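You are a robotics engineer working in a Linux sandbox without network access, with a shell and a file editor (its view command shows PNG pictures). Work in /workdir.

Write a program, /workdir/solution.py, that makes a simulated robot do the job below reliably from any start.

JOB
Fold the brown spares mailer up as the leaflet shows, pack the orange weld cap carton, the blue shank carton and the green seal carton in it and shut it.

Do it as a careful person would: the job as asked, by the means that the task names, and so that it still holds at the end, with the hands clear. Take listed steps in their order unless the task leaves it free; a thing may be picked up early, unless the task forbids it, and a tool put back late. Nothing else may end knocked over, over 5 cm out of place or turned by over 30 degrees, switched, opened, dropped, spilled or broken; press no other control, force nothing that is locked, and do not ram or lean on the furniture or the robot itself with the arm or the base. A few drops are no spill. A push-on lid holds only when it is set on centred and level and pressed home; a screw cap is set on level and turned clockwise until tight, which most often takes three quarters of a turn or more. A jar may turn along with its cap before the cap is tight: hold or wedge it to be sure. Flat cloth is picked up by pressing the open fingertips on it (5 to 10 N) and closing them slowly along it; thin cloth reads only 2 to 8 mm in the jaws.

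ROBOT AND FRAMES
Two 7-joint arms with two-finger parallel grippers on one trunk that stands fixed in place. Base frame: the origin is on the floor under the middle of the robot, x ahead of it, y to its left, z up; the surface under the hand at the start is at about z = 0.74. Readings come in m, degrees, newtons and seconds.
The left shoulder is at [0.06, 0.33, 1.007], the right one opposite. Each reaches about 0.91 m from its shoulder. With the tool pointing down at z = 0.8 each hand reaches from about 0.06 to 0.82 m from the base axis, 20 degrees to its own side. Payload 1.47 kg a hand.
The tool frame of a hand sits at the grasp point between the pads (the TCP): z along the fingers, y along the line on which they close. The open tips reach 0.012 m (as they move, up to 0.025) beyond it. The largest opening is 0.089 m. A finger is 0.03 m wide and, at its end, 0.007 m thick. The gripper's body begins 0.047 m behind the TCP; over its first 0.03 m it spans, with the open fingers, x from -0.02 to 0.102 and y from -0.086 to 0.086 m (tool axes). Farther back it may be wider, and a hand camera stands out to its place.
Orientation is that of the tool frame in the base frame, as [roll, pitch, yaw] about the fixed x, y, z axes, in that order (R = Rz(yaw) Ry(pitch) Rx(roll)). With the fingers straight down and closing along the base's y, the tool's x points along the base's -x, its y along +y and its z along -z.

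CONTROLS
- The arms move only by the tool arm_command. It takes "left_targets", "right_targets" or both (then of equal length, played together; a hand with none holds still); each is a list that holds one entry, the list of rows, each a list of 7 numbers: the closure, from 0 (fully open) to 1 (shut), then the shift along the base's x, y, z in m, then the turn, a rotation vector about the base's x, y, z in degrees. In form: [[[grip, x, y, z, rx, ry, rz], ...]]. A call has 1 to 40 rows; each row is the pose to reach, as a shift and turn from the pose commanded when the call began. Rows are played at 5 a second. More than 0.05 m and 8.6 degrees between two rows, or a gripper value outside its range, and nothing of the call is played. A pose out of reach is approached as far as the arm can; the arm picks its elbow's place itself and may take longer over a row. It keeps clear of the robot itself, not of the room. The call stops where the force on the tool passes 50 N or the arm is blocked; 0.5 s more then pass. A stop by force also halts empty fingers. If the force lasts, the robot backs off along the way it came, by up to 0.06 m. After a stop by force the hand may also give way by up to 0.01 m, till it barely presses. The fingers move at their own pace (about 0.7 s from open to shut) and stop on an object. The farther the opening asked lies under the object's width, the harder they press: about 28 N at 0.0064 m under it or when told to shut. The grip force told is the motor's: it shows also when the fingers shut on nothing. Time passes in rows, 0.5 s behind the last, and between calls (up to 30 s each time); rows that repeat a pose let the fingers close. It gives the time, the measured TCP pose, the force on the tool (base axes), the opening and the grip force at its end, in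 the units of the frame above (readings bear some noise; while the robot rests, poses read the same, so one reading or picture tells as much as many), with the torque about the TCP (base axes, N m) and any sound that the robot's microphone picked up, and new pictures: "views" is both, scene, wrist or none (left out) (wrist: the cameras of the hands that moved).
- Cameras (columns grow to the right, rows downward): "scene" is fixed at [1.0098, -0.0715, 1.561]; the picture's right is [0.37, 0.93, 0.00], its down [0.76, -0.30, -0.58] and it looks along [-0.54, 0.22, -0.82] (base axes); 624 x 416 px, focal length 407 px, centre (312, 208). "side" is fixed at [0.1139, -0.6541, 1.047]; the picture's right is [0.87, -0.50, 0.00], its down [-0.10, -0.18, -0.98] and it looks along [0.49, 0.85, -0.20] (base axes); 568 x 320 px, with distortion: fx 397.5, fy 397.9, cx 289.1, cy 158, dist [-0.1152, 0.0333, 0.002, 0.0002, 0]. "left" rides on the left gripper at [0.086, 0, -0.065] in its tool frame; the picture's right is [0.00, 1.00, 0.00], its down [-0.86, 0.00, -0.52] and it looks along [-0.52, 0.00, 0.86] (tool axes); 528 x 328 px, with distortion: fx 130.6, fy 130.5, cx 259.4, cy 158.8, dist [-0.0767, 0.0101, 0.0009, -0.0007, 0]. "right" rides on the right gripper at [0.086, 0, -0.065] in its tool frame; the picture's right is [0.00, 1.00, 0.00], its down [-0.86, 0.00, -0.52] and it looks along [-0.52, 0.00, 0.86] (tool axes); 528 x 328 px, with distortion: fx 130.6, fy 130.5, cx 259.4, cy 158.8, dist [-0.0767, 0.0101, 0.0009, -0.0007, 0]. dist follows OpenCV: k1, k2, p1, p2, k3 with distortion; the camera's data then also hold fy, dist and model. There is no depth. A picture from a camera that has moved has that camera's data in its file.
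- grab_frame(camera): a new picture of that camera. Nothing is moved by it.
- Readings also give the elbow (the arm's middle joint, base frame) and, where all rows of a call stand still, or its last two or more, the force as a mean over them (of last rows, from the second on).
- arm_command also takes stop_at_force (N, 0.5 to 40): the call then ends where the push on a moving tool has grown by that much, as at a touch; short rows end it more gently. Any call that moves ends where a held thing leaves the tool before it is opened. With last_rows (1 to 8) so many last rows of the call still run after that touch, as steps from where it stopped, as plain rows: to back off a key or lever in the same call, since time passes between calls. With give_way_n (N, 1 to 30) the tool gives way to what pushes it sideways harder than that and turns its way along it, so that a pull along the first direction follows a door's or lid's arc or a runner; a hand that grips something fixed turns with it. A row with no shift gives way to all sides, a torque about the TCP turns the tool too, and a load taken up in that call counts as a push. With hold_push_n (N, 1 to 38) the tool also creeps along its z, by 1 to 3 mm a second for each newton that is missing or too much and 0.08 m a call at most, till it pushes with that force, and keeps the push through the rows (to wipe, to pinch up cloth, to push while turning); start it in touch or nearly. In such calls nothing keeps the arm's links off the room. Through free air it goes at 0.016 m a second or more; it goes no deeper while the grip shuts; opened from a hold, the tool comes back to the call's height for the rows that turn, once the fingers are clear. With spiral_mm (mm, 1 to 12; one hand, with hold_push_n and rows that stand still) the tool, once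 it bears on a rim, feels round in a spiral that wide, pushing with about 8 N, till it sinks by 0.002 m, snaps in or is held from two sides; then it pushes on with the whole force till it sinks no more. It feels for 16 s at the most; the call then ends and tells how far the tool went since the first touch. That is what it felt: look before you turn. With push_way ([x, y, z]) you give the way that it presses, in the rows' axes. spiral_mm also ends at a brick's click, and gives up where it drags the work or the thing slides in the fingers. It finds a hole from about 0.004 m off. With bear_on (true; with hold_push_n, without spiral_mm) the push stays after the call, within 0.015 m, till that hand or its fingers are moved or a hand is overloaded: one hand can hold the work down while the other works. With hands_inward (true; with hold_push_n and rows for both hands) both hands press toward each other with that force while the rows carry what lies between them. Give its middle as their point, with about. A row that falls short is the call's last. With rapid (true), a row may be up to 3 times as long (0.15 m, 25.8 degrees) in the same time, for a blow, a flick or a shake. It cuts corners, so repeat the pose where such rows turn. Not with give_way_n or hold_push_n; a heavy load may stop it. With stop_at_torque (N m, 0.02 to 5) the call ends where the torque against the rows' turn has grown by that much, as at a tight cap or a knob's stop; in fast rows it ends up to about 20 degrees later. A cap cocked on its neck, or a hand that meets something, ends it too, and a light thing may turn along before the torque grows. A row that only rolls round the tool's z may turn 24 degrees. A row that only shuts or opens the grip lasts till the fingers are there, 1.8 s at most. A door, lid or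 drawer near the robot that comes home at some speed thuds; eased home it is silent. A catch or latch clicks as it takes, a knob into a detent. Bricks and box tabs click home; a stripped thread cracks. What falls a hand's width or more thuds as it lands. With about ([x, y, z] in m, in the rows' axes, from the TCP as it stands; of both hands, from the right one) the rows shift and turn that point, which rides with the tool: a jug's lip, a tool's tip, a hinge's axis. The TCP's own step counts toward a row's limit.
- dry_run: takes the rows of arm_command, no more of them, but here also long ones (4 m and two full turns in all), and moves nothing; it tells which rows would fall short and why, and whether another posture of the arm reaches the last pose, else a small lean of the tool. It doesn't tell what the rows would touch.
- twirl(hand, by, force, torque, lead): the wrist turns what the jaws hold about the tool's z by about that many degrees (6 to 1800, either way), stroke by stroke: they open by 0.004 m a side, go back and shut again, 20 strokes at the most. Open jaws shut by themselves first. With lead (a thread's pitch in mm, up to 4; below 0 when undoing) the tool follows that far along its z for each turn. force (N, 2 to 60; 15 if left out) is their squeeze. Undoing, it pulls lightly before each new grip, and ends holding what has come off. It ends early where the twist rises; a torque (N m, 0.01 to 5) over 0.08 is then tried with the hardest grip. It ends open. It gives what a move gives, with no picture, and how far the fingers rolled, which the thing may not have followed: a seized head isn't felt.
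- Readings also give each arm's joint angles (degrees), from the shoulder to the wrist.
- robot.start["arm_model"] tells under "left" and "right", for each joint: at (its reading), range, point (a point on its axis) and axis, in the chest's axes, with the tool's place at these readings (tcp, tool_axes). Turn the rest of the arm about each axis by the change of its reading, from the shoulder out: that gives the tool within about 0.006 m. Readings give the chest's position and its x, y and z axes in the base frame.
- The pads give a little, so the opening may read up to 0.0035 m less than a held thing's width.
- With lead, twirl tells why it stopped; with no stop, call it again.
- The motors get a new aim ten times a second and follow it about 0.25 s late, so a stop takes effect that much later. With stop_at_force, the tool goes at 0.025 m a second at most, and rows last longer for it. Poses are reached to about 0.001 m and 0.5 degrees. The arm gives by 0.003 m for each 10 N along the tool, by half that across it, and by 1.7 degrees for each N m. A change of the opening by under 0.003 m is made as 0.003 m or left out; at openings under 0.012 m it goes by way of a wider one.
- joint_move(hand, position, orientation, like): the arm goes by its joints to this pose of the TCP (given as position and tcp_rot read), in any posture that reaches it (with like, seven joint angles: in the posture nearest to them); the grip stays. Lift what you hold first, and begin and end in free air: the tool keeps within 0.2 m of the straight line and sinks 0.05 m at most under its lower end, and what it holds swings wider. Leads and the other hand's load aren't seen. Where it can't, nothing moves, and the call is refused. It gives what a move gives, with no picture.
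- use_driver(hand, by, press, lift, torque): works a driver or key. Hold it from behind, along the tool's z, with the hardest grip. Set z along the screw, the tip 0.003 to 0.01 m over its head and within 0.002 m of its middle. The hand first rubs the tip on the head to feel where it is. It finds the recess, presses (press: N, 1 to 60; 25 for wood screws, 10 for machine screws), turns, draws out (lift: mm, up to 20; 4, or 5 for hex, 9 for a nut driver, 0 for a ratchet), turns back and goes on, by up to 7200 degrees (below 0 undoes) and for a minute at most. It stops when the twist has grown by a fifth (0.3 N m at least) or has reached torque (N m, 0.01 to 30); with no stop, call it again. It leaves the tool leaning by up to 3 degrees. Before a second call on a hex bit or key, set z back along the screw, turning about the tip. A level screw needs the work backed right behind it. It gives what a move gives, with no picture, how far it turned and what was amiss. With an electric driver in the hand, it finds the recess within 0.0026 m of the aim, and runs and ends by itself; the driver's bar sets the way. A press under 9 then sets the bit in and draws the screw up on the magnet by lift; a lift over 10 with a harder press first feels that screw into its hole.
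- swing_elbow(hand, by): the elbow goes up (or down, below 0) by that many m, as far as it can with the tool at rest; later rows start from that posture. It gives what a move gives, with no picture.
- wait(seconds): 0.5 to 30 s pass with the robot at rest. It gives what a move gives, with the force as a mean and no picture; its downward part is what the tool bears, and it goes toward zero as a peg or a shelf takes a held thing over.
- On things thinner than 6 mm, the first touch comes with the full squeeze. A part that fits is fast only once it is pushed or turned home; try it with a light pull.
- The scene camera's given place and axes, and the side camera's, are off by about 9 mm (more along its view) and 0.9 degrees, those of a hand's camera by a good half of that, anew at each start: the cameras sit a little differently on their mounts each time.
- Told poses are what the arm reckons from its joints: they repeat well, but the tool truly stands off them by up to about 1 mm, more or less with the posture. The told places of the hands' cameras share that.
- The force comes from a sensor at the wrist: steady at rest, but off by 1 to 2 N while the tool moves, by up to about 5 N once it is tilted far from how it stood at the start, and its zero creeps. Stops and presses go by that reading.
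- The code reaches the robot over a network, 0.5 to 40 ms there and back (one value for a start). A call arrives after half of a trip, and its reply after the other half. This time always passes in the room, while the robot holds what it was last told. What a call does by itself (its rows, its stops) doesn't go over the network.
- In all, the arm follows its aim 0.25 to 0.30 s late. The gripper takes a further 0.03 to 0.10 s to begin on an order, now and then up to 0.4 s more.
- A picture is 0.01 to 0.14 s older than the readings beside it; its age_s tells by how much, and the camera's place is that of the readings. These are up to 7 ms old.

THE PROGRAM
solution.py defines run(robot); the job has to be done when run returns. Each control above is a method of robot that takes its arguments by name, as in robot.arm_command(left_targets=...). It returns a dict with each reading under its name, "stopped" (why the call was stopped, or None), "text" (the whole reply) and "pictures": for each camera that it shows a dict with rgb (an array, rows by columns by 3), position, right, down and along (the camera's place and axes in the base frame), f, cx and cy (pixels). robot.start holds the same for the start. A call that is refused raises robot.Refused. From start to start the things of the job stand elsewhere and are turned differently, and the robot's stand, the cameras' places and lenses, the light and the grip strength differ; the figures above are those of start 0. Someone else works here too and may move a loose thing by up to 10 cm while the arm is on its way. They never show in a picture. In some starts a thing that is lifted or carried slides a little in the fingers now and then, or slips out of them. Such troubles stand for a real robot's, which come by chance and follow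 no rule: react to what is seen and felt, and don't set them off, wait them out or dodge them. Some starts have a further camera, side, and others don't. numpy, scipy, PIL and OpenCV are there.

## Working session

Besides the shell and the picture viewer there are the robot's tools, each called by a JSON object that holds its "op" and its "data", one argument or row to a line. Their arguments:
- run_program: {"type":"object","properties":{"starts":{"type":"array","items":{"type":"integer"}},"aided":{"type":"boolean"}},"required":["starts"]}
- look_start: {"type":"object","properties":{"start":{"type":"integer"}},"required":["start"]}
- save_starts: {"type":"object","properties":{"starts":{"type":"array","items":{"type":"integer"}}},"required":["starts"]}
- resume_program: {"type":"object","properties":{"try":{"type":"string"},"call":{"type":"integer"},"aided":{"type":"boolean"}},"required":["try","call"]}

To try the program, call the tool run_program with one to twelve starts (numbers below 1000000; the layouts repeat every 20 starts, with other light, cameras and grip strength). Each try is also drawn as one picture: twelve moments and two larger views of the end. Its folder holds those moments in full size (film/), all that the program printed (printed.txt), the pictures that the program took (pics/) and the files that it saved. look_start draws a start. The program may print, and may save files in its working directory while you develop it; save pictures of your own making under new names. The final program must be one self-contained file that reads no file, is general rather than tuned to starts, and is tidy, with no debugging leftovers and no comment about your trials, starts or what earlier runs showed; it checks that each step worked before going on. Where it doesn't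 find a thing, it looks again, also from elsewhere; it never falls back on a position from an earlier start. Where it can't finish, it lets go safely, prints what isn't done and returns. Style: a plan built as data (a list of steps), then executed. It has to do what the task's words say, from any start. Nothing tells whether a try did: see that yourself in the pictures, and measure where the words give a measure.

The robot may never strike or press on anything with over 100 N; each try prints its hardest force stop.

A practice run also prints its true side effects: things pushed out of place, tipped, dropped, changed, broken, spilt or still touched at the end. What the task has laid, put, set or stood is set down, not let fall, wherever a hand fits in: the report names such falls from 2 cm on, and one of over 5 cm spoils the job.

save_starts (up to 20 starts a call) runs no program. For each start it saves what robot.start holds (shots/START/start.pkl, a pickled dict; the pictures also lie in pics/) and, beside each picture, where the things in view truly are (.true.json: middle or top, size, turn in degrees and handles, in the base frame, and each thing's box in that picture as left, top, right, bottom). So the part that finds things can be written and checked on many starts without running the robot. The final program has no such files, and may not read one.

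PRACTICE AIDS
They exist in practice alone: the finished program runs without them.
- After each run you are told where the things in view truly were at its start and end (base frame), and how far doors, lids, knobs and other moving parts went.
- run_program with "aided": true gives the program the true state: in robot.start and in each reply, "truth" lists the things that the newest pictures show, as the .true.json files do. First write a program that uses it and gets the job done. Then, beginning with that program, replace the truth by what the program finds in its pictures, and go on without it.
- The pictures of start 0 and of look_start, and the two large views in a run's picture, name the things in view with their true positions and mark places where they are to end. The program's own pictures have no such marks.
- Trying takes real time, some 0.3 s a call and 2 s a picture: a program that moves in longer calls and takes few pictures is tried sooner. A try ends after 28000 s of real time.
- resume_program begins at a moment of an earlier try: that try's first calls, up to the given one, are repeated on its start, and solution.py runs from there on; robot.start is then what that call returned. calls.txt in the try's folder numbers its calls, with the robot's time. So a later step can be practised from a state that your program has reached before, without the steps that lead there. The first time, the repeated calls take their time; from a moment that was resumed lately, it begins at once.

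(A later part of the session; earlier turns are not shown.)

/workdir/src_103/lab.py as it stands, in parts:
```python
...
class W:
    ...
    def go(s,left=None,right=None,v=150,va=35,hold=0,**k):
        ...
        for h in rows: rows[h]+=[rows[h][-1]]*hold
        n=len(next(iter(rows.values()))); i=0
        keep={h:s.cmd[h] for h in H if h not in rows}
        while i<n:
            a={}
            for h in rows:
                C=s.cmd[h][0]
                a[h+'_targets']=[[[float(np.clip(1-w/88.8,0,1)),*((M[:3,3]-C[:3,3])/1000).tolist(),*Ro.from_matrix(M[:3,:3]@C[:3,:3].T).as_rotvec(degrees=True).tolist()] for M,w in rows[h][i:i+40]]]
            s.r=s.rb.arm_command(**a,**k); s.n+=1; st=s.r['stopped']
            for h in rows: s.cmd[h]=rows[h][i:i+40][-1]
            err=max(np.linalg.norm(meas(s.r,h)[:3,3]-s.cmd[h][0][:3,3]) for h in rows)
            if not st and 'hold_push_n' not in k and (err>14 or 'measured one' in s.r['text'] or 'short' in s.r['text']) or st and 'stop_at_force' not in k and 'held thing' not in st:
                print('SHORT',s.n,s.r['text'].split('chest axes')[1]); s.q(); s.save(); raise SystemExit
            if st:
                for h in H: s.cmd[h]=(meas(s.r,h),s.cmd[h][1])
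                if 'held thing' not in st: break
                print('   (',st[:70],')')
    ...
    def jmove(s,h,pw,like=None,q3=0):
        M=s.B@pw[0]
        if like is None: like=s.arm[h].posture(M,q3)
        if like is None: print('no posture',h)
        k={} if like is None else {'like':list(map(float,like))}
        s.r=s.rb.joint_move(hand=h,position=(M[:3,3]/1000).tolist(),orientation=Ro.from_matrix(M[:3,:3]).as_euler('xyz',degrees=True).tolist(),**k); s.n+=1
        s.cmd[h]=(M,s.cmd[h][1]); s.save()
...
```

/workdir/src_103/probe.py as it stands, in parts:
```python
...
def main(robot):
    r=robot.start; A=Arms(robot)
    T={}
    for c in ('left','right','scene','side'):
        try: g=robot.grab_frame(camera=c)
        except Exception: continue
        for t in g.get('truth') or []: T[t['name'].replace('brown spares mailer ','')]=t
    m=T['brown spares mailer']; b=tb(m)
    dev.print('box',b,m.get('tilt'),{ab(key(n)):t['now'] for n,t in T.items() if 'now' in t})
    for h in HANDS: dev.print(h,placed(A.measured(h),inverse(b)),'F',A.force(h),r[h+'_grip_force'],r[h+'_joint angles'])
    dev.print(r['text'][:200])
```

{"op": "run_program", "data": {
  "starts": [54,58,59,60,61,62,64,70]
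}}

```text
start 54: the program ran to its end; ended at 885 s after 410 calls; force stops 0; side effects: none; picture: runs/105_start54/film.png
truly, at the start (base frame, m): brown spares mailer middle [0.415, 0.028, 0.741], turned -138.0 degrees; orange weld cap carton middle [0.605, 0.36, 0.753], turned 153.0 degrees; brown spares mailer inside top [0.417, 0.025, 0.743], turned -138.0 degrees; blue shank carton middle [0.565, -0.309, 0.753], turned -33.0 degrees; green seal carton middle [0.399, 0.257, 0.75], turned -21.0 degrees; brown spares mailer right lid wing middle [0.447, -0.157, 0.741], turned to 0.0 degrees (shut 90.0, open 0.0); brown spares mailer right back ear middle [0.383, -0.106, 0.741], turned to 0.0 degrees (shut 90.0, open 0.0); brown spares mailer lid middle [0.52, -0.089, 0.741], turned to -0.0 degrees (shut 90.0, open 0.0); brown spares mailer back wall middle [0.468, -0.031, 0.741], turned to -0.0 degrees (shut 90.0, open 0.0); brown spares mailer tuck flap middle [0.57, -0.144, 0.741], turned to -0.0 degrees (shut 90.0, open 0.0); brown spares mailer right outer wall middle [0.327, -0.052, 0.741], turned to -0.0 degrees (shut 90.0, open 0.0); brown spares mailer right wall top middle [0.305, -0.072, 0.741], turned to 0.0 degrees (shut 90.0, open 0.0); brown spares mailer left lid wing middle [0.596, -0.022, 0.741], turned to 0.0 degrees (shut 90.0, open 0.0); brown spares mailer right inner wall middle [0.284, -0.091, 0.741], turned to 0.0 degrees (shut 90.0, open 0.0); brown spares mailer left back ear middle [0.551, 0.046, 0.741], turned to 0.0 degrees (shut 90.0, open 0.0); brown spares mailer left front ear middle [0.446, 0.162, 0.741], turned to -0.0 degrees (shut 90.0, open 0.0)
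truly, at the end (base frame, m): brown spares mailer middle [0.398, 0.026, 0.741], turned -91.0 degrees; orange weld cap carton middle [0.425, 0.062, 0.756], turned 88.0 degrees; brown spares mailer inside top [0.402, 0.026, 0.743], turned -91.0 degrees; blue shank carton middle [0.383, 0.009, 0.756], turned -91.0 degrees; green seal carton middle [0.421, -0.009, 0.753], turned 89.0 degrees; brown spares mailer left wall top middle [0.399, 0.116, 0.792], turned to 91.5 degrees (shut 90.0, open 0.0); brown spares mailer right wall top middle [0.396, -0.064, 0.792], turned to 92.5 degrees (shut 90.0, open 0.0); brown spares mailer left outer wall middle [0.4, 0.119, 0.767], turned to 89.4 degrees (shut 90.0, open 0.0); brown spares mailer right outer wall middle [0.396, -0.068, 0.767], turned to 89.5 degrees (shut 90.0, open 0.0); brown spares mailer left lid wing middle [0.399, 0.108, 0.772], turned to 88.7 degrees (shut 90.0, open 0.0); brown spares mailer left inner wall middle [0.399, 0.112, 0.767], turned to 87.7 degrees (shut 90.0, open 0.0); brown spares mailer right lid wing middle [0.396, -0.057, 0.772], turned to 88.7 degrees (shut 90.0, open 0.0); brown spares mailer right inner wall middle [0.396, -0.06, 0.767], turned to 86.7 degrees (shut 90.0, open 0.0); brown spares mailer left front ear middle [0.369, 0.117, 0.766], turned to 89.5 degrees (shut 90.0, open 0.0); brown spares mailer right back ear middle [0.426, -0.065, 0.765], turned to 89.5 degrees (shut 90.0, open 0.0); brown spares mailer left back ear middle [0.429, 0.115, 0.765], turned to 89.5 degrees (shut 90.0, open 0.0)
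truly, parts that move: brown spares mailer right lid wing turns from 90 (shut) to 0 (open) degrees: 0 at the start, 0 to 151 on the way, 88.7 at the end; brown spares mailer right back ear turns from 90 (shut) to 0 (open) degrees: 0 at the start, -26.7 to 143.2 on the way, 89.5 at the end; brown spares mailer lid turns from 90 (shut) to 0 (open) degrees: -0 at the start, -2.2 to 91.1 on the way, 91.1 at the end; brown spares mailer back wall turns from 90 (shut) to 0 (open) degrees: -0 at the start, -0 to 147.6 on the way, 91.4 at the end; brown spares mailer tuck flap turns from 90 (shut) to 0 (open) degrees: -0 at the start, -0 to 135.9 on the way, 88.4 at the end; brown spares mailer right outer wall turns from 90 (shut) to 0 (open) degrees: -0 at the start, -0 to 90.6 on the way, 89.5 at the end; brown spares mailer right wall top turns from 90 (shut) to 0 (open) degrees: 0 at the start, -0.1 to 99.1 on the way, 92.5 at the end; brown spares mailer left lid wing turns from 90 (shut) to 0 (open) degrees: 0 at the start, -0.8 to 149.3 on the way, 88.7 at the end
The mailer is folded, packed and shut.

start 58: the program ran to its end; ended at 848 s after 387 calls; force stops 0; side effects: none; picture: runs/105_start58/film.png
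truly, at the start (base frame, m): brown spares mailer middle [0.499, 0.034, 0.741], turned -118.0 degrees; orange weld cap carton middle [0.396, 0.21, 0.753], turned -89.0 degrees; brown spares mailer inside top [0.503, 0.032, 0.743], turned -118.0 degrees; blue shank carton middle [0.582, -0.273, 0.753], turned 60.0 degrees; green seal carton middle [0.493, 0.261, 0.75], turned -167.0 degrees; brown spares mailer right inner wall middle [0.418, -0.122, 0.741], turned to 0.0 degrees (shut 90.0, open 0.0); brown spares mailer right wall top middle [0.431, -0.097, 0.741], turned to 0.0 degrees (shut 90.0, open 0.0); brown spares mailer right outer wall middle [0.444, -0.072, 0.741], turned to -0.0 degrees (shut 90.0, open 0.0); brown spares mailer right back ear middle [0.516, -0.103, 0.741], turned to 0.0 degrees (shut 90.0, open 0.0); brown spares mailer right front ear middle [0.378, -0.031, 0.741], turned to -0.0 degrees (shut 90.0, open 0.0); brown spares mailer left front ear middle [0.483, 0.17, 0.741], turned to -0.0 degrees (shut 90.0, open 0.0); brown spares mailer right lid wing middle [0.593, -0.129, 0.741], turned to 0.0 degrees (shut 90.0, open 0.0); brown spares mailer front wall middle [0.429, 0.07, 0.741], turned to 0.0 degrees (shut 90.0, open 0.0); brown spares mailer back wall middle [0.57, -0.003, 0.741], turned to -0.0 degrees (shut 90.0, open 0.0); brown spares mailer left outer wall middle [0.555, 0.139, 0.741], turned to -0.0 degrees (shut 90.0, open 0.0); brown spares mailer left wall top middle [0.568, 0.164, 0.741], turned to 0.0 degrees (shut 90.0, open 0.0)
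truly, at the end (base frame, m): brown spares mailer middle [0.4, 0.031, 0.741], turned -93.0 degrees; orange weld cap carton middle [0.429, 0.067, 0.756], turned -95.0 degrees; brown spares mailer inside top [0.404, 0.03, 0.743], turned -93.0 degrees; blue shank carton middle [0.384, 0.018, 0.756], turned -94.0 degrees; green seal carton middle [0.424, -0.003, 0.753], turned -94.0 degrees; brown spares mailer right wall top middle [0.395, -0.059, 0.792], turned to 92.6 degrees (shut 90.0, open 0.0); brown spares mailer left wall top middle [0.406, 0.121, 0.792], turned to 91.5 degrees (shut 90.0, open 0.0); brown spares mailer right outer wall middle [0.395, -0.063, 0.767], turned to 89.5 degrees (shut 90.0, open 0.0); brown spares mailer left outer wall middle [0.406, 0.124, 0.767], turned to 89.4 degrees (shut 90.0, open 0.0); brown spares mailer right lid wing middle [0.396, -0.052, 0.772], turned to 88.8 degrees (shut 90.0, open 0.0); brown spares mailer left lid wing middle [0.405, 0.113, 0.772], turned to 88.7 degrees (shut 90.0, open 0.0); brown spares mailer right inner wall middle [0.395, -0.056, 0.767], turned to 86.6 degrees (shut 90.0, open 0.0); brown spares mailer right back ear middle [0.425, -0.061, 0.765], turned to 89.5 degrees (shut 90.0, open 0.0); brown spares mailer left front ear middle [0.375, 0.122, 0.766], turned to 89.4 degrees (shut 90.0, open 0.0); brown spares mailer left inner wall middle [0.405, 0.117, 0.767], turned to 87.7 degrees (shut 90.0, open 0.0); brown spares mailer right front ear middle [0.364, -0.058, 0.766], turned to 89.4 degrees (shut 90.0, open 0.0)
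truly, parts that move: brown spares mailer right inner wall turns from 90 (shut) to 0 (open) degrees: 0 at the start, 0 to 108.7 on the way, 86.6 at the end; brown spares mailer right wall top turns from 90 (shut) to 0 (open) degrees: 0 at the start, -0.1 to 99.2 on the way, 92.6 at the end; brown spares mailer right outer wall turns from 90 (shut) to 0 (open) degrees: -0 at the start, -0 to 90.5 on the way, 89.5 at the end; brown spares mailer right back ear turns from 90 (shut) to 0 (open) degrees: 0 at the start, -23.9 to 142.5 on the way, 89.5 at the end; brown spares mailer right front ear turns from 90 (shut) to 0 (open) degrees: -0 at the start, -51.3 to 147.7 on the way, 89.4 at the end; brown spares mailer left front ear turns from 90 (shut) to 0 (open) degrees: -0 at the start, -51.3 to 145.5 on the way, 89.4 at the end; brown spares mailer right lid wing turns from 90 (shut) to 0 (open) degrees: 0 at the start, 0 to 152.6 on the way, 88.8 at the end; brown spares mailer front wall turns from 90 (shut) to 0 (open) degrees: 0 at the start, 0 to 152.6 on the way, 89 at the end
The mailer is folded, packed and shut.

start 59: the program ran to its end; ended at 781 s after 353 calls; force stops 0; side effects: none; picture: runs/105_start59/film.png
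truly, at the start (base frame, m): brown spares mailer middle [0.604, 0.067, 0.741], turned -37.0 degrees; orange weld cap carton middle [0.453, 0.512, 0.753], turned -141.0 degrees; brown spares mailer inside top [0.606, 0.07, 0.743], turned -37.0 degrees; blue shank carton middle [0.511, -0.156, 0.753], turned 178.0 degrees; green seal carton middle [0.553, 0.328, 0.75], turned 93.0 degrees; brown spares mailer front wall middle [0.556, 0.003, 0.741], turned to 0.0 degrees (shut 90.0, open 0.0); brown spares mailer left front ear middle [0.466, 0.073, 0.741], turned to -0.0 degrees (shut 90.0, open 0.0); brown spares mailer right front ear middle [0.647, -0.064, 0.741], turned to -0.0 degrees (shut 90.0, open 0.0); brown spares mailer left outer wall middle [0.509, 0.138, 0.741], turned to -0.0 degrees (shut 90.0, open 0.0); brown spares mailer left wall top middle [0.486, 0.156, 0.741], turned to 0.0 degrees (shut 90.0, open 0.0); brown spares mailer left inner wall middle [0.464, 0.173, 0.741], turned to 0.0 degrees (shut 90.0, open 0.0); brown spares mailer right outer wall middle [0.699, -0.005, 0.741], turned to -0.0 degrees (shut 90.0, open 0.0); brown spares mailer right wall top middle [0.722, -0.023, 0.741], turned to 0.0 degrees (shut 90.0, open 0.0); brown spares mailer back wall middle [0.652, 0.13, 0.741], turned to -0.0 degrees (shut 90.0, open 0.0); brown spares mailer left back ear middle [0.561, 0.197, 0.741], turned to 0.0 degrees (shut 90.0, open 0.0); brown spares mailer right inner wall middle [0.745, -0.04, 0.741], turned to 0.0 degrees (shut 90.0, open 0.0)
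truly, at the end (base frame, m): brown spares mailer middle [0.44, 0.019, 0.741], turned -90.0 degrees; orange weld cap carton middle [0.468, 0.056, 0.756], turned 89.0 degrees; brown spares mailer inside top [0.444, 0.019, 0.743], turned -90.0 degrees; blue shank carton middle [0.426, 0.004, 0.756], turned 90.0 degrees; green seal carton middle [0.466, -0.016, 0.753], turned -90.0 degrees; brown spares mailer left wall top middle [0.44, 0.11, 0.792], turned to 91.4 degrees (shut 90.0, open 0.0); brown spares mailer right wall top middle [0.44, -0.071, 0.792], turned to 92.5 degrees (shut 90.0, open 0.0); brown spares mailer left outer wall middle [0.44, 0.113, 0.767], turned to 89.4 degrees (shut 90.0, open 0.0); brown spares mailer right outer wall middle [0.44, -0.074, 0.767], turned to 89.4 degrees (shut 90.0, open 0.0); brown spares mailer left lid wing middle [0.44, 0.102, 0.772], turned to 88.7 degrees (shut 90.0, open 0.0); brown spares mailer left inner wall middle [0.44, 0.106, 0.767], turned to 87.8 degrees (shut 90.0, open 0.0); brown spares mailer right lid wing middle [0.44, -0.063, 0.772], turned to 88.7 degrees (shut 90.0, open 0.0); brown spares mailer right inner wall middle [0.44, -0.067, 0.767], turned to 86.7 degrees (shut 90.0, open 0.0); brown spares mailer left front ear middle [0.409, 0.11, 0.766], turned to 89.4 degrees (shut 90.0, open 0.0); brown spares mailer left back ear middle [0.47, 0.109, 0.765], turned to 89.5 degrees (shut 90.0, open 0.0); brown spares mailer right back ear middle [0.47, -0.071, 0.765], turned to 89.5 degrees (shut 90.0, open 0.0)
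truly, parts that move: brown spares mailer front wall turns from 90 (shut) to 0 (open) degrees: 0 at the start, 0 to 150.7 on the way, 89 at the end; brown spares mailer left front ear turns from 90 (shut) to 0 (open) degrees: -0 at the start, -44.3 to 146 on the way, 89.4 at the end; brown spares mailer right front ear turns from 90 (shut) to 0 (open) degrees: -0 at the start, -44.3 to 146.6 on the way, 89.4 at the end; brown spares mailer left outer wall turns from 90 (shut) to 0 (open) degrees: -0 at the start, -0 to 90.5 on the way, 89.4 at the end; brown spares mailer left wall top turns from 90 (shut) to 0 (open) degrees: 0 at the start, -0.2 to 98.8 on the way, 91.4 at the end; brown spares mailer left inner wall turns from 90 (shut) to 0 (open) degrees: 0 at the start, 0 to 109.6 on the way, 87.8 at the end; brown spares mailer right outer wall turns from 90 (shut) to 0 (open) degrees: -0 at the start, -0 to 90.6 on the way, 89.4 at the end; brown spares mailer right wall top turns from 90 (shut) to 0 (open) degrees: 0 at the start, -0.1 to 99 on the way, 92.5 at the end
The mailer is folded, packed and shut.

start 60: the program ran to its end; ended at 855 s after 395 calls; force stops 0; side effects: none; picture: runs/105_start60/film.png
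truly, at the start (base frame, m): brown spares mailer middle [0.462, 0.14, 0.741], turned -65.0 degrees; orange weld cap carton middle [0.619, 0.367, 0.753], turned -116.0 degrees; brown spares mailer inside top [0.466, 0.142, 0.743], turned -65.0 degrees; blue shank carton middle [0.59, -0.204, 0.753], turned 149.0 degrees; green seal carton middle [0.472, 0.367, 0.75], turned -35.0 degrees; brown spares mailer right inner wall middle [0.536, -0.02, 0.741], turned to 0.0 degrees (shut 90.0, open 0.0); brown spares mailer right wall top middle [0.524, 0.006, 0.741], turned to 0.0 degrees (shut 90.0, open 0.0); brown spares mailer left back ear middle [0.486, 0.276, 0.741], turned to 0.0 degrees (shut 90.0, open 0.0); brown spares mailer left inner wall middle [0.389, 0.3, 0.741], turned to 0.0 degrees (shut 90.0, open 0.0); brown spares mailer left lid wing middle [0.565, 0.297, 0.741], turned to 0.0 degrees (shut 90.0, open 0.0); brown spares mailer right front ear middle [0.439, 0.004, 0.741], turned to -0.0 degrees (shut 90.0, open 0.0); brown spares mailer right outer wall middle [0.512, 0.032, 0.741], turned to -0.0 degrees (shut 90.0, open 0.0); brown spares mailer left wall top middle [0.401, 0.274, 0.741], turned to 0.0 degrees (shut 90.0, open 0.0); brown spares mailer left outer wall middle [0.413, 0.248, 0.741], turned to -0.0 degrees (shut 90.0, open 0.0); brown spares mailer right back ear middle [0.581, 0.07, 0.741], turned to 0.0 degrees (shut 90.0, open 0.0); brown spares mailer back wall middle [0.535, 0.173, 0.741], turned to -0.0 degrees (shut 90.0, open 0.0)
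truly, at the end (base frame, m): brown spares mailer middle [0.44, 0.022, 0.741], turned -90.0 degrees; orange weld cap carton middle [0.463, 0.058, 0.756], turned -90.0 degrees; brown spares mailer inside top [0.444, 0.022, 0.743], turned -90.0 degrees; blue shank carton middle [0.422, 0.005, 0.756], turned 90.0 degrees; green seal carton middle [0.464, -0.014, 0.753], turned -90.0 degrees; brown spares mailer left wall top middle [0.439, 0.112, 0.793], turned to 87.1 degrees (shut 90.0, open 0.0); brown spares mailer right wall top middle [0.44, -0.068, 0.792], turned to 92.7 degrees (shut 90.0, open 0.0); brown spares mailer left outer wall middle [0.439, 0.116, 0.767], turned to 89.4 degrees (shut 90.0, open 0.0); brown spares mailer right outer wall middle [0.44, -0.072, 0.767], turned to 89.5 degrees (shut 90.0, open 0.0); brown spares mailer left lid wing middle [0.439, 0.104, 0.772], turned to 88.8 degrees (shut 90.0, open 0.0); brown spares mailer left inner wall middle [0.439, 0.108, 0.768], turned to 92.1 degrees (shut 90.0, open 0.0); brown spares mailer right lid wing middle [0.44, -0.06, 0.772], turned to 88.7 degrees (shut 90.0, open 0.0); brown spares mailer right inner wall middle [0.44, -0.064, 0.767], turned to 86.5 degrees (shut 90.0, open 0.0); brown spares mailer right front ear middle [0.409, -0.068, 0.766], turned to 89.5 degrees (shut 90.0, open 0.0); brown spares mailer left front ear middle [0.408, 0.112, 0.766], turned to 89.4 degrees (shut 90.0, open 0.0); brown spares mailer left back ear middle [0.469, 0.112, 0.765], turned to 89.5 degrees (shut 90.0, open 0.0)
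truly, parts that move: brown spares mailer right inner wall turns from 90 (shut) to 0 (open) degrees: 0 at the start, 0 to 109.8 on the way, 86.5 at the end; brown spares mailer right wall top turns from 90 (shut) to 0 (open) degrees: 0 at the start, -0.1 to 99.1 on the way, 92.7 at the end; brown spares mailer left back ear turns from 90 (shut) to 0 (open) degrees: 0 at the start, -25.4 to 141.3 on the way, 89.5 at the end; brown spares mailer left inner wall turns from 90 (shut) to 0 (open) degrees: 0 at the start, 0 to 111.2 on the way, 92.1 at the end; brown spares mailer left lid wing turns from 90 (shut) to 0 (open) degrees: 0 at the start, -0.1 to 149.3 on the way, 88.8 at the end; brown spares mailer right front ear turns from 90 (shut) to 0 (open) degrees: -0 at the start, -36.7 to 145.1 on the way, 89.5 at the end; brown spares mailer right outer wall turns from 90 (shut) to 0 (open) degrees: -0 at the start, -0 to 90.6 on the way, 89.5 at the end; brown spares mailer left wall top turns from 90 (shut) to 0 (open) degrees: 0 at the start, -0.2 to 89 on the way, 87.1 at the end
The mailer is folded, packed and shut.

start 61: the program ran to its end; ended at 853 s after 567 calls; force stops 0; side effects: none; picture: runs/105_start61/film.png
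truly, at the start (base frame, m): brown spares mailer middle [0.683, 0.064, 0.741], turned 57.0 degrees; orange weld cap carton middle [0.723, 0.292, 0.753], turned -73.0 degrees; brown spares mailer inside top [0.679, 0.066, 0.743], turned 57.0 degrees; blue shank carton middle [0.488, -0.12, 0.753], turned 30.0 degrees; green seal carton middle [0.585, 0.33, 0.75], turned 127.0 degrees; brown spares mailer left inner wall middle [0.588, -0.085, 0.741], turned to 0.0 degrees (shut 90.0, open 0.0); brown spares mailer left back ear middle [0.556, 0.01, 0.741], turned to 0.0 degrees (shut 90.0, open 0.0); brown spares mailer left wall top middle [0.603, -0.061, 0.741], turned to 0.0 degrees (shut 90.0, open 0.0); brown spares mailer left lid wing middle [0.495, 0.065, 0.741], turned to 0.0 degrees (shut 90.0, open 0.0); brown spares mailer left outer wall middle [0.619, -0.036, 0.741], turned to -0.0 degrees (shut 90.0, open 0.0); brown spares mailer left front ear middle [0.688, -0.074, 0.741], turned to -0.0 degrees (shut 90.0, open 0.0); brown spares mailer tuck flap middle [0.488, 0.189, 0.741], turned to -0.0 degrees (shut 90.0, open 0.0); brown spares mailer back wall middle [0.616, 0.107, 0.741], turned to -0.0 degrees (shut 90.0, open 0.0); brown spares mailer lid middle [0.55, 0.149, 0.741], turned to -0.0 degrees (shut 90.0, open 0.0); brown spares mailer right lid wing middle [0.603, 0.234, 0.741], turned to 0.0 degrees (shut 90.0, open 0.0); brown spares mailer front wall middle [0.75, 0.021, 0.741], turned to 0.0 degrees (shut 90.0, open 0.0)
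truly, at the end (base frame, m): brown spares mailer middle [0.683, 0.064, 0.742], turned 57.0 degrees; orange weld cap carton middle [0.784, 0.346, 0.753], turned -70.0 degrees; brown spares mailer inside top [0.68, 0.066, 0.743], turned 57.0 degrees; blue shank carton middle [0.48, -0.281, 0.753], turned 0.0 degrees; green seal carton middle [0.58, 0.339, 0.75], turned 0.0 degrees; brown spares mailer right lid wing middle [0.603, 0.234, 0.742], turned to 0.0 degrees (shut 90.0, open 0.0); brown spares mailer left wall top middle [0.603, -0.061, 0.742], turned to -0.0 degrees (shut 90.0, open 0.0); brown spares mailer left outer wall middle [0.619, -0.036, 0.742], turned to 0.0 degrees (shut 90.0, open 0.0); brown spares mailer left inner wall middle [0.588, -0.084, 0.742], turned to -0.0 degrees (shut 90.0, open 0.0); brown spares mailer left front ear middle [0.688, -0.074, 0.742], turned to 0.0 degrees (shut 90.0, open 0.0); brown spares mailer right back ear middle [0.678, 0.202, 0.742], turned to 0.0 degrees (shut 90.0, open 0.0); brown spares mailer left back ear middle [0.556, 0.011, 0.742], turned to 0.0 degrees (shut 90.0, open 0.0); brown spares mailer lid middle [0.55, 0.149, 0.742], turned to -0.0 degrees (shut 90.0, open 0.0); brown spares mailer right outer wall middle [0.747, 0.164, 0.742], turned to 0.0 degrees (shut 90.0, open 0.0); brown spares mailer right wall top middle [0.762, 0.189, 0.742], turned to -0.0 degrees (shut 90.0, open 0.0); brown spares mailer back wall middle [0.616, 0.107, 0.742], turned to -0.0 degrees (shut 90.0, open 0.0)
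truly, parts that move: brown spares mailer left inner wall turns from 90 (shut) to 0 (open) degrees: 0 at the start, 0 to 0 on the way, -0 at the end; brown spares mailer left back ear turns from 90 (shut) to 0 (open) degrees: 0 at the start, 0 to 0 on the way, 0 at the end; brown spares mailer left wall top turns from 90 (shut) to 0 (open) degrees: 0 at the start, 0 to 0 on the way, -0 at the end; brown spares mailer left lid wing turns from 90 (shut) to 0 (open) degrees: 0 at the start, 0 to 0 on the way, 0 at the end; brown spares mailer left outer wall turns from 90 (shut) to 0 (open) degrees: -0 at the start, -0 to -0 on the way, 0 at the end; brown spares mailer left front ear turns from 90 (shut) to 0 (open) degrees: -0 at the start, -0 to -0 on the way, 0 at the end; brown spares mailer tuck flap turns from 90 (shut) to 0 (open) degrees: -0 at the start, -0 to -0 on the way, 0 at the end; brown spares mailer back wall turns from 90 (shut) to 0 (open) degrees: -0 at the start, -0 to -0 on the way, -0 at the end
Trouble: a pose is out of reach
Trouble: a pose is out of reach
Trouble: a pose is out of reach
Trouble: a pose is out of reach
Trouble: a pose is out of reach
Trouble: a pose is out of reach
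Trouble: a pose is out of reach
Trouble: a pose is out of reach
Trouble: a pose is out of reach
Trouble: a pose is out of reach
Trouble: a pose is out of reach
Trouble: a pose is out of reach
Trouble: the blank does not come to the table's edge
Trouble: a pose is out of reach
Trouble: a pose is out of reach
Trouble: a pose is out of reach
Trouble: a pose is out of reach
Trouble: a pose is out of reach
Trouble: a pose is out of reach
Trouble: a pose is out of reach
Trouble: a pose is out of reach
Trouble: a pose is out of reach
Trouble: a pose is out of reach
Trouble: a pose is out of reach
Trouble: a pose is out of reach
Trouble: a pose is out of reach
Trouble: a pose is out of reach
Trouble: the blank does not come to the table's edge
Trouble: a pose is out of reach
Trouble: a pose is out of reach
Trouble: a pose is out of reach
Trouble: a pose is out of reach
Trouble: a pose is out of reach
Trouble: a pose is out of reach
Trouble: a pose is out of reach
Trouble: a pose is out of reach
Trouble: a pose is out of reach
Trouble: a pose is out of reach
Trouble: a pose is out of reach
Trouble: a pose is out of reach
Trouble: a pose is out of reach
Trouble: a pose is out of reach
Trouble: the blank does not come to the table's edge
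Trouble: a pose is out of reach
Trouble: a pose is out of reach
Trouble: a pose is out of reach
Trouble: a pose is out of reach
Trouble: a pose is out of reach
Trouble: a pose is out of reach
Trouble: a pose is out of reach
Trouble: a pose is out of reach
Trouble: a pose is out of reach
Trouble: a pose is out of reach
Trouble: a pose is out of reach
Trouble: a pose is out of reach
Trouble: a pose is out of reach
Trouble: a pose is out of reach
Trouble: the blank does not come to the table's edge
Not done: crease the back wall; stand the front wall up; stand the back wall up; push the box away from the edge; fold the right ears in; fold the left ears in; roll the left side wall over its ears; roll the right side wall over its ears; pack the orange carton; pack the blue carton; pack the green carton; fold the tuck flap; fold the right wing; fold the left wing; shut the lid.

start 62: the program ran to its end; ended at 802 s after 368 calls; force stops 0; side effects: none; picture: runs/105_start62/film.png
truly, at the start (base frame, m): brown spares mailer middle [0.447, -0.069, 0.741], turned 12.0 degrees; orange weld cap carton middle [0.437, 0.29, 0.753], turned 15.0 degrees; brown spares mailer inside top [0.446, -0.065, 0.743], turned 12.0 degrees; blue shank carton middle [0.358, -0.292, 0.753], turned -35.0 degrees; green seal carton middle [0.378, 0.389, 0.75], turned -87.0 degrees; brown spares mailer tuck flap middle [0.4, 0.158, 0.741], turned to -0.0 degrees (shut 90.0, open 0.0); brown spares mailer lid middle [0.415, 0.085, 0.741], turned to -0.0 degrees (shut 90.0, open 0.0); brown spares mailer right lid wing middle [0.513, 0.107, 0.741], turned to 0.0 degrees (shut 90.0, open 0.0); brown spares mailer left lid wing middle [0.316, 0.066, 0.741],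 turned to 0.0 degrees (shut 90.0, open 0.0); brown spares mailer left outer wall middle [0.33, -0.093, 0.741], turned to -0.0 degrees (shut 90.0, open 0.0); brown spares mailer left front ear middle [0.352, -0.168, 0.741], turned to -0.0 degrees (shut 90.0, open 0.0); brown spares mailer left wall top middle [0.302, -0.099, 0.741], turned to 0.0 degrees (shut 90.0, open 0.0); brown spares mailer back wall middle [0.431, 0.009, 0.741], turned to -0.0 degrees (shut 90.0, open 0.0); brown spares mailer front wall middle [0.463, -0.146, 0.741], turned to 0.0 degrees (shut 90.0, open 0.0); brown spares mailer left inner wall middle [0.274, -0.105, 0.741], turned to 0.0 degrees (shut 90.0, open 0.0); brown spares mailer left back ear middle [0.32, -0.015, 0.741], turned to 0.0 degrees (shut 90.0, open 0.0)
truly, at the end (base frame, m): brown spares mailer middle [0.41, 0.023, 0.741], turned -90.0 degrees; orange weld cap carton middle [0.437, 0.06, 0.756], turned -92.0 degrees; brown spares mailer inside top [0.414, 0.023, 0.743], turned -90.0 degrees; blue shank carton middle [0.394, 0.009, 0.756], turned -91.0 degrees; green seal carton middle [0.435, -0.011, 0.753], turned 90.0 degrees; brown spares mailer left wall top middle [0.41, 0.113, 0.793], turned to 87.3 degrees (shut 90.0, open 0.0); brown spares mailer right wall top middle [0.409, -0.067, 0.792], turned to 92.5 degrees (shut 90.0, open 0.0); brown spares mailer left outer wall middle [0.41, 0.117, 0.767], turned to 89.4 degrees (shut 90.0, open 0.0); brown spares mailer right outer wall middle [0.409, -0.07, 0.767], turned to 89.4 degrees (shut 90.0, open 0.0); brown spares mailer left lid wing middle [0.41, 0.106, 0.772], turned to 88.7 degrees (shut 90.0, open 0.0); brown spares mailer left inner wall middle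 [0.41, 0.11, 0.768], turned to 91.9 degrees (shut 90.0, open 0.0); brown spares mailer right lid wing middle [0.409, -0.059, 0.772], turned to 88.7 degrees (shut 90.0, open 0.0); brown spares mailer left front ear middle [0.379, 0.113, 0.766], turned to 89.5 degrees (shut 90.0, open 0.0); brown spares mailer right inner wall middle [0.409, -0.063, 0.767], turned to 86.7 degrees (shut 90.0, open 0.0); brown spares mailer left back ear middle [0.44, 0.113, 0.765], turned to 89.5 degrees (shut 90.0, open 0.0); brown spares mailer right front ear middle [0.378, -0.067, 0.766], turned to 89.4 degrees (shut 90.0, open 0.0)
truly, parts that move: brown spares mailer tuck flap turns from 90 (shut) to 0 (open) degrees: -0 at the start, -0 to 137.8 on the way, 88.5 at the end; brown spares mailer lid turns from 90 (shut) to 0 (open) degrees: -0 at the start, -2.7 to 91.1 on the way, 91 at the end; brown spares mailer right lid wing turns from 90 (shut) to 0 (open) degrees: 0 at the start, 0 to 149.2 on the way, 88.7 at the end; brown spares mailer left lid wing turns from 90 (shut) to 0 (open) degrees: 0 at the start, -0.1 to 147.5 on the way, 88.7 at the end; brown spares mailer left outer wall turns from 90 (shut) to 0 (open) degrees: -0 at the start, -0 to 90.9 on the way, 89.4 at the end; brown spares mailer left front ear turns from 90 (shut) to 0 (open) degrees: -0 at the start, -57.4 to 158.7 on the way, 89.5 at the end; brown spares mailer left wall top turns from 90 (shut) to 0 (open) degrees: 0 at the start, -0.2 to 89 on the way, 87.3 at the end; brown spares mailer back wall turns from 90 (shut) to 0 (open) degrees: -0 at the start, -0 to 147.7 on the way, 91.5 at the end
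Trouble: the orange carton slipped out of the hand
Trouble: the blue carton slipped out of the hand
The mailer is folded, packed and shut.

start 64: the program ran to its end; ended at 840 s after 378 calls; force stops 0; side effects: none; picture: runs/105_start64/film.png
truly, at the start (base frame, m): brown spares mailer middle [0.456, 0.075, 0.741], turned 136.0 degrees; orange weld cap carton middle [0.544, 0.428, 0.753], turned 152.0 degrees; brown spares mailer inside top [0.453, 0.072, 0.743], turned 136.0 degrees; blue shank carton middle [0.385, -0.25, 0.753], turned -87.0 degrees; green seal carton middle [0.381, 0.364, 0.75], turned 30.0 degrees; brown spares mailer left back ear middle [0.483, -0.06, 0.741], turned to 0.0 degrees (shut 90.0, open 0.0); brown spares mailer left wall top middle [0.562, -0.029, 0.741], turned to 0.0 degrees (shut 90.0, open 0.0); brown spares mailer left inner wall middle [0.582, -0.048, 0.741], turned to 0.0 degrees (shut 90.0, open 0.0); brown spares mailer left outer wall middle [0.541, -0.008, 0.741], turned to -0.0 degrees (shut 90.0, open 0.0); brown spares mailer left lid wing middle [0.417, -0.109, 0.741], turned to 0.0 degrees (shut 90.0, open 0.0); brown spares mailer back wall middle [0.401, 0.018, 0.741], turned to -0.0 degrees (shut 90.0, open 0.0); brown spares mailer left front ear middle [0.592, 0.051, 0.741], turned to -0.0 degrees (shut 90.0, open 0.0); brown spares mailer lid middle [0.346, -0.038, 0.741], turned to -0.0 degrees (shut 90.0, open 0.0); brown spares mailer right front ear middle [0.43, 0.21, 0.741], turned to -0.0 degrees (shut 90.0, open 0.0); brown spares mailer tuck flap middle [0.294, -0.09, 0.741], turned to -0.0 degrees (shut 90.0, open 0.0); brown spares mailer front wall middle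 [0.512, 0.132, 0.741], turned to 0.0 degrees (shut 90.0, open 0.0)
truly, at the end (base frame, m): brown spares mailer middle [0.404, 0.018, 0.741], turned -91.0 degrees; orange weld cap carton middle [0.428, 0.052, 0.756], turned -91.0 degrees; brown spares mailer inside top [0.408, 0.018, 0.743], turned -91.0 degrees; blue shank carton middle [0.388, 0.001, 0.756], turned 89.0 degrees; green seal carton middle [0.424, -0.019, 0.753], turned -91.0 degrees; brown spares mailer left wall top middle [0.405, 0.108, 0.793], turned to 88.7 degrees (shut 90.0, open 0.0); brown spares mailer right wall top middle [0.402, -0.072, 0.792], turned to 92.8 degrees (shut 90.0, open 0.0); brown spares mailer right outer wall middle [0.402, -0.076, 0.767], turned to 89.5 degrees (shut 90.0, open 0.0); brown spares mailer left outer wall middle [0.405, 0.111, 0.767], turned to 89.4 degrees (shut 90.0, open 0.0); brown spares mailer right lid wing middle [0.402, -0.065, 0.772], turned to 88.7 degrees (shut 90.0, open 0.0); brown spares mailer left lid wing middle [0.405, 0.1, 0.772], turned to 88.7 degrees (shut 90.0, open 0.0); brown spares mailer left inner wall middle [0.405, 0.104, 0.768], turned to 90.5 degrees (shut 90.0, open 0.0); brown spares mailer right inner wall middle [0.402, -0.069, 0.767], turned to 86.4 degrees (shut 90.0, open 0.0); brown spares mailer left front ear middle [0.374, 0.109, 0.766], turned to 89.4 degrees (shut 90.0, open 0.0); brown spares mailer right back ear middle [0.432, -0.073, 0.765], turned to 89.5 degrees (shut 90.0, open 0.0); brown spares mailer right front ear middle [0.371, -0.072, 0.766], turned to 89.5 degrees (shut 90.0, open 0.0)
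truly, parts that move: brown spares mailer left back ear turns from 90 (shut) to 0 (open) degrees: 0 at the start, -26 to 141 on the way, 89.5 at the end; brown spares mailer left wall top turns from 90 (shut) to 0 (open) degrees: 0 at the start, -0.2 to 90.6 on the way, 88.7 at the end; brown spares mailer left inner wall turns from 90 (shut) to 0 (open) degrees: 0 at the start, 0 to 109.7 on the way, 90.5 at the end; brown spares mailer left outer wall turns from 90 (shut) to 0 (open) degrees: -0 at the start, -0 to 90.6 on the way, 89.4 at the end; brown spares mailer left lid wing turns from 90 (shut) to 0 (open) degrees: 0 at the start, -0.3 to 147.4 on the way, 88.7 at the end; brown spares mailer back wall turns from 90 (shut) to 0 (open) degrees: -0 at the start, -0 to 147.4 on the way, 91.4 at the end; brown spares mailer left front ear turns from 90 (shut) to 0 (open) degrees: -0 at the start, -48.1 to 146.1 on the way, 89.4 at the end; brown spares mailer lid turns from 90 (shut) to 0 (open) degrees: -0 at the start, -3 to 91.1 on the way, 91 at the end
The mailer is folded, packed and shut.

start 70: the program ran to its end; ended at 872 s after 399 calls; force stops 0; side effects: none; picture: runs/105_start70/film.png
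truly, at the start (base frame, m): brown spares mailer middle [0.536, 0.072, 0.741], turned 70.0 degrees; orange weld cap carton middle [0.563, 0.33, 0.753], turned -34.0 degrees; brown spares mailer inside top [0.533, 0.074, 0.743], turned 70.0 degrees; blue shank carton middle [0.567, -0.293, 0.753], turned 85.0 degrees; green seal carton middle [0.642, 0.358, 0.75], turned -104.0 degrees; brown spares mailer left inner wall middle [0.475, -0.093, 0.741], turned to 0.0 degrees (shut 90.0, open 0.0); brown spares mailer left wall top middle [0.485, -0.066, 0.741], turned to 0.0 degrees (shut 90.0, open 0.0); brown spares mailer left outer wall middle [0.495, -0.039, 0.741], turned to -0.0 degrees (shut 90.0, open 0.0); brown spares mailer left back ear middle [0.423, -0.006, 0.741], turned to 0.0 degrees (shut 90.0, open 0.0); brown spares mailer left front ear middle [0.57, -0.061, 0.741], turned to -0.0 degrees (shut 90.0, open 0.0); brown spares mailer left lid wing middle [0.353, 0.034, 0.741], turned to 0.0 degrees (shut 90.0, open 0.0); brown spares mailer back wall middle [0.462, 0.1, 0.741], turned to -0.0 degrees (shut 90.0, open 0.0); brown spares mailer right lid wing middle [0.423, 0.222, 0.741], turned to 0.0 degrees (shut 90.0, open 0.0); brown spares mailer front wall middle [0.611, 0.045, 0.741], turned to 0.0 degrees (shut 90.0, open 0.0); brown spares mailer tuck flap middle [0.319, 0.154, 0.741], turned to -0.0 degrees (shut 90.0, open 0.0); brown spares mailer lid middle [0.389, 0.127, 0.741], turned to -0.0 degrees (shut 90.0, open 0.0)
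truly, at the end (base frame, m): brown spares mailer middle [0.443, 0.023, 0.741], turned -90.0 degrees; orange weld cap carton middle [0.469, 0.058, 0.756], turned 89.0 degrees; brown spares mailer inside top [0.447, 0.023, 0.743], turned -90.0 degrees; blue shank carton middle [0.427, 0.007, 0.756], turned 90.0 degrees; green seal carton middle [0.465, -0.013, 0.753], turned -91.0 degrees; brown spares mailer left wall top middle [0.442, 0.113, 0.792], turned to 91.3 degrees (shut 90.0, open 0.0); brown spares mailer right wall top middle [0.443, -0.067, 0.792], turned to 92.6 degrees (shut 90.0, open 0.0); brown spares mailer left outer wall middle [0.442, 0.117, 0.767], turned to 89.4 degrees (shut 90.0, open 0.0); brown spares mailer right outer wall middle [0.443, -0.071, 0.767], turned to 89.5 degrees (shut 90.0, open 0.0); brown spares mailer left lid wing middle [0.442, 0.105, 0.772], turned to 88.7 degrees (shut 90.0, open 0.0); brown spares mailer right lid wing middle [0.443, -0.059, 0.772], turned to 88.7 degrees (shut 90.0, open 0.0); brown spares mailer left inner wall middle [0.442, 0.109, 0.767], turned to 87.9 degrees (shut 90.0, open 0.0); brown spares mailer right inner wall middle [0.443, -0.063, 0.767], turned to 86.6 degrees (shut 90.0, open 0.0); brown spares mailer left back ear middle [0.472, 0.113, 0.765], turned to 89.5 degrees (shut 90.0, open 0.0); brown spares mailer left front ear middle [0.411, 0.113, 0.766], turned to 89.4 degrees (shut 90.0, open 0.0); brown spares mailer right front ear middle [0.412, -0.067, 0.766], turned to 89.5 degrees (shut 90.0, open 0.0)
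truly, parts that move: brown spares mailer left inner wall turns from 90 (shut) to 0 (open) degrees: 0 at the start, 0 to 109.9 on the way, 87.9 at the end; brown spares mailer left wall top turns from 90 (shut) to 0 (open) degrees: 0 at the start, -0.2 to 94 on the way, 91.3 at the end; brown spares mailer left outer wall turns from 90 (shut) to 0 (open) degrees: -0 at the start, -0 to 90.6 on the way, 89.4 at the end; brown spares mailer left back ear turns from 90 (shut) to 0 (open) degrees: 0 at the start, -23.7 to 140.7 on the way, 89.5 at the end; brown spares mailer left front ear turns from 90 (shut) to 0 (open) degrees: -0 at the start, -49.7 to 148.1 on the way, 89.4 at the end; brown spares mailer left lid wing turns from 90 (shut) to 0 (open) degrees: 0 at the start, -0.2 to 149 on the way, 88.7 at the end; brown spares mailer back wall turns from 90 (shut) to 0 (open) degrees: -0 at the start, -0 to 146.6 on the way, 91.4 at the end; brown spares mailer right lid wing turns from 90 (shut) to 0 (open) degrees: 0 at the start, 0 to 149.7 on the way, 88.7 at the end
The mailer is folded, packed and shut.
```

```bash
cd /workdir; cat src/probe.py; cat D; cat B; awk '{print $1,$2,$4}' runs/103_start68/calls.txt | sed 's/arm_command/a/; s/grab_frame/G/; s/joint_move/J/' | tr '\n' ';' | cut -c1-4000
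```

```text
from dev import *
import dev
def main(robot):
    r=robot.start; A=Arms(robot)
    T={}
    for c in ('left','right','scene','side'):
        try: g=robot.grab_frame(camera=c)
        except Exception: continue
        for t in g.get('truth') or []: T[t['name'].replace('brown spares mailer ','')]=t
    m=T['brown spares mailer']; b=tb(m)
    dev.print('box',b,m.get('tilt'),{ab(key(n)):t['now'] for n,t in T.items() if 'now' in t})
    for h in HANDS: dev.print(h,placed(A.measured(h),inverse(b)),'F',A.force(h),r[h+'_grip_force'],r[h+'_joint angles'])
    dev.print(r['text'][:200])
#!/bin/bash
# D "args of dev.main"
printf "import sys; sys.path.insert(0,'/workdir/src')\nimport dev\ndef run(robot): dev.main(robot,$1)\n" > /workdir/solution.py
#!/usr/bin/env python3
"""builds solution.py from src/"""
import re,sys
parts=[open(f'/workdir/src/{n}.py').read() for n in ('motion','blank','sight','fold','job')]
body=[]
for p in parts:
    L=[l for l in p.split('\n') if not re.match(r'(from|import) \S+',l) and not re.match(r'\s*self\.(note|looked|spotted)\(',l) and 'self.miss, self.matches' not in l]
    body.append('\n'.join(L).strip('\n'))
head=open('/workdir/src/head.txt').read()
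src=head+'\n\n\n'.join(body)+'\n'
compile(src,'solution.py','exec')
open(sys.argv[1] if len(sys.argv)>1 else '/workdir/solution.py','w').write(src)
print(src.count('\n'),'lines, longest',max(map(len,src.split('\n'))))
1 1.9 J;2 7.3 J;3 10.7 a;4 10.7 G;5 10.8 G;6 14.1 a;7 14.2 G;8 14.2 G;9 21.8 a;10 21.8 G;11 25.6 a;12 29.5 a;13 29.5 G;14 29.6 G;15 32.9 a;16 33.0 G;17 33.0 G;18 37.4 a;19 37.4 G;20 37.4 G;21 41.0 a;22 41.0 G;23 41.1 G;24 48.0 a;25 48.0 G;26 48.0 G;27 50.8 a;28 50.9 G;29 50.9 G;30 54.7 a;31 54.7 G;32 56.0 a;33 57.6 a;34 59.0 a;35 59.9 a;36 61.2 a;37 62.0 a;38 64.1 a;39 65.6 a;40 67.1 a;41 70.7 a;42 70.7 G;43 70.8 G;44 73.0 a;45 74.7 a;46 76.5 a;47 80.8 a;48 82.5 a;49 84.3 a;50 84.3 G;51 84.3 G;52 86.0 a;53 87.7 a;54 89.4 a;55 90.8 a;56 92.5 a;57 94.0 a;58 94.0 G;59 94.1 G;60 100.3 a;61 103.4 a;62 104.3 a;63 105.9 a;64 107.2 a;65 108.3 a;66 109.5 a;67 113.2 a;68 114.5 a;69 116.3 a;70 123.1 a;71 124.6 a;72 124.6 G;73 124.7 G;74 127.2 a;75 127.2 G;76 127.3 G;77 135.1 a;78 137.4 a;79 138.3 a;80 139.9 a;81 141.2 a;82 142.3 a;83 143.5 a;84 147.0 a;85 148.3 a;86 150.0 a;87 156.7 a;88 158.3 a;89 158.3 G;90 158.4 G;91 160.9 a;92 160.9 G;93 160.9 G;94 168.1 a;95 171.2 a;96 172.1 a;97 173.6 a;98 175.0 a;99 176.1 a;100 177.2 a;101 183.4 a;102 186.5 a;103 190.7 a;104 193.8 a;105 195.4 a;106 196.6 a;107 201.3 a;108 204.5 a;109 206.6 J;110 213.1 a;111 214.6 a;112 214.6 G;113 214.7 G;114 217.4 a;115 217.4 G;116 217.4 G;117 220.2 a;118 221.9 a;119 223.6 a;120 224.8 a;121 226.5 a;122 227.8 a;123 227.9 G;124 227.9 G;125 235.1 a;126 237.4 a;127 238.3 a;128 239.9 a;129 241.2 a;130 242.3 a;131 243.4 a;132 248.2 a;133 253.9 a;134 255.6 a;135 257.1 a;136 265.6 a;137 266.4 a;138 269.5 a;139 270.8 a;140 277.4 a;141 278.9 a;142 278.9 G;143 279.0 G;144 282.5 a;145 283.6 a;146 285.2 a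;147 286.5 a;148 288.2 a;149 291.2 a;150 297.0 a;151 304.1 a;152 308.4 a;153 309.4 a;154 310.6 a;155 311.9 a;156 311.9 G;157 312.0 G;158 315.6 a;159 317.5 a;160 319.2 a;161 322.6 a;162 323.6 a;163 326.5 a;164 328.0 J;165 330.1 a;166 331.5 a;167 331.5 G;168 331.5 G;169 334.9 a;170 336.1 a;171 337.6 a;172 338.9 a;173 340.1 a;174 341.2 a;175 343.1 a;176 351.7 a;177 354.2 a;178 357.7 a;179 360.0 a;180 368.6 a;181 371.1 a;182 374.4 a;183 375.4 a;184 376.1 a;185 378.1 a;186 378.1 G;187 378.1 G;188 382.1 a;189 383.2 a;190 384.7 a;191 386.6 a;192 387.7 a;193 389.4 a;194 391.3 a;195 399.9 a;196 402.4 a;197 406.5 a;198 408.8 a;199 417.4 a;200 419.9 a;201 423.2 a;202 424.2 a;203 424.9 a;204 427.4 a;205 427.4 G;206 427.5 G;207 437.8 a;208 440.1 a;209 442.6 a;210 444.1 a;211 445.6 a;212 447.2 a;213 449.1 a;214 450.3 a;215 451.2 a;216 456.5 a;217 458.1 a;218 459.6 a;219 460.5 a;220 464.2 a;221 465.2 a;222 466.8 a;223 469.9 a;224 471.1 a;225 473.6 a;226 475.6 a;227 479.3 a;228 480.6 a;229 482.3 a;230 483.9 a;231 485.8 a;232 486.5 a;233 488.9 a;234 490.4 a;235 491.5 a;236 493.9 a;237 495.4 a;238 496.3 a;239 498.1 a;240 499.1 a;241 507.5 a;242 509.0 a;243 509.0 G;244 509.1 G;245 518.9 a;246 521.2 a;247 523.7 a;248 525.4 a;249 527.0 a;250 528.5 a;251 530.4 a;252 531.6 a;253 532.5 a;254 537.8 a;255 539.6 a;256 541.1 a;257 542.0 a;258 545.8 a;259 546.7 a;260 547.8 a;261 551.0 a;262 552.1 a;263 554.6 a;264 556.6 a;265 557.9 a;266 559.6 a;267 561.1 a;268 562.9 a;269 563.6 a;270 566.0 a;271 567.5 a;272 568.6 a;273 570.9 a;274 572.5 a;275 573.4 a;276 574.9 a;277 576.0 a;278 584.4 a;279 585.9 a;280 585.9 G;281 586.0 G;282 589.8 a;283 595.8 a;284 595.8 G;285 597.1 a;286 598.7 a;287 600.0 a;288 601.0 a;289 608.3 a;290 609.2 a;291 611.4 a;292 612.7 a;293 614.2 a;294 614.2 G;295 616.3 a;296 624.7 a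;297 626.2 a;298 626.2 G;299 626.3 G;300 629.5 a;301 633.8 a;302 633.8 G;303 635.2 a;304 636.7 a;305 638.1 a;306 639.0 a;307 644.9 a;308 645.9 a;309 648.3 a;310 649.8 a;311 651.4 a;312 651.4 G;313 653.6 a;314 655.2 a;315 655.3 G;316 655.3 G;317 658.4 a;318 661.6 a;319 661.6 G;320 663.0 a;321 664.5 a;322 665.9 a;323 666.8 a;324 675.3 a;325 678.8 a;326 679.8 a;327 681.9 a;328 683.2 a;329 684.8 a;330 684.8 G;331 687.5 a;332 696.4 a;333 697.9 a;334 697.9 G;335 698.0 G;336 705.2 a;337 708.5 a;338 710.7 a;339 713.2 a;340 721.7 a;341 723.0 a;342 725.6 a;343 727.1 a;344 729.6 a;345 736.4 a;346 738.1 a;347 738.1 G;348 7
```

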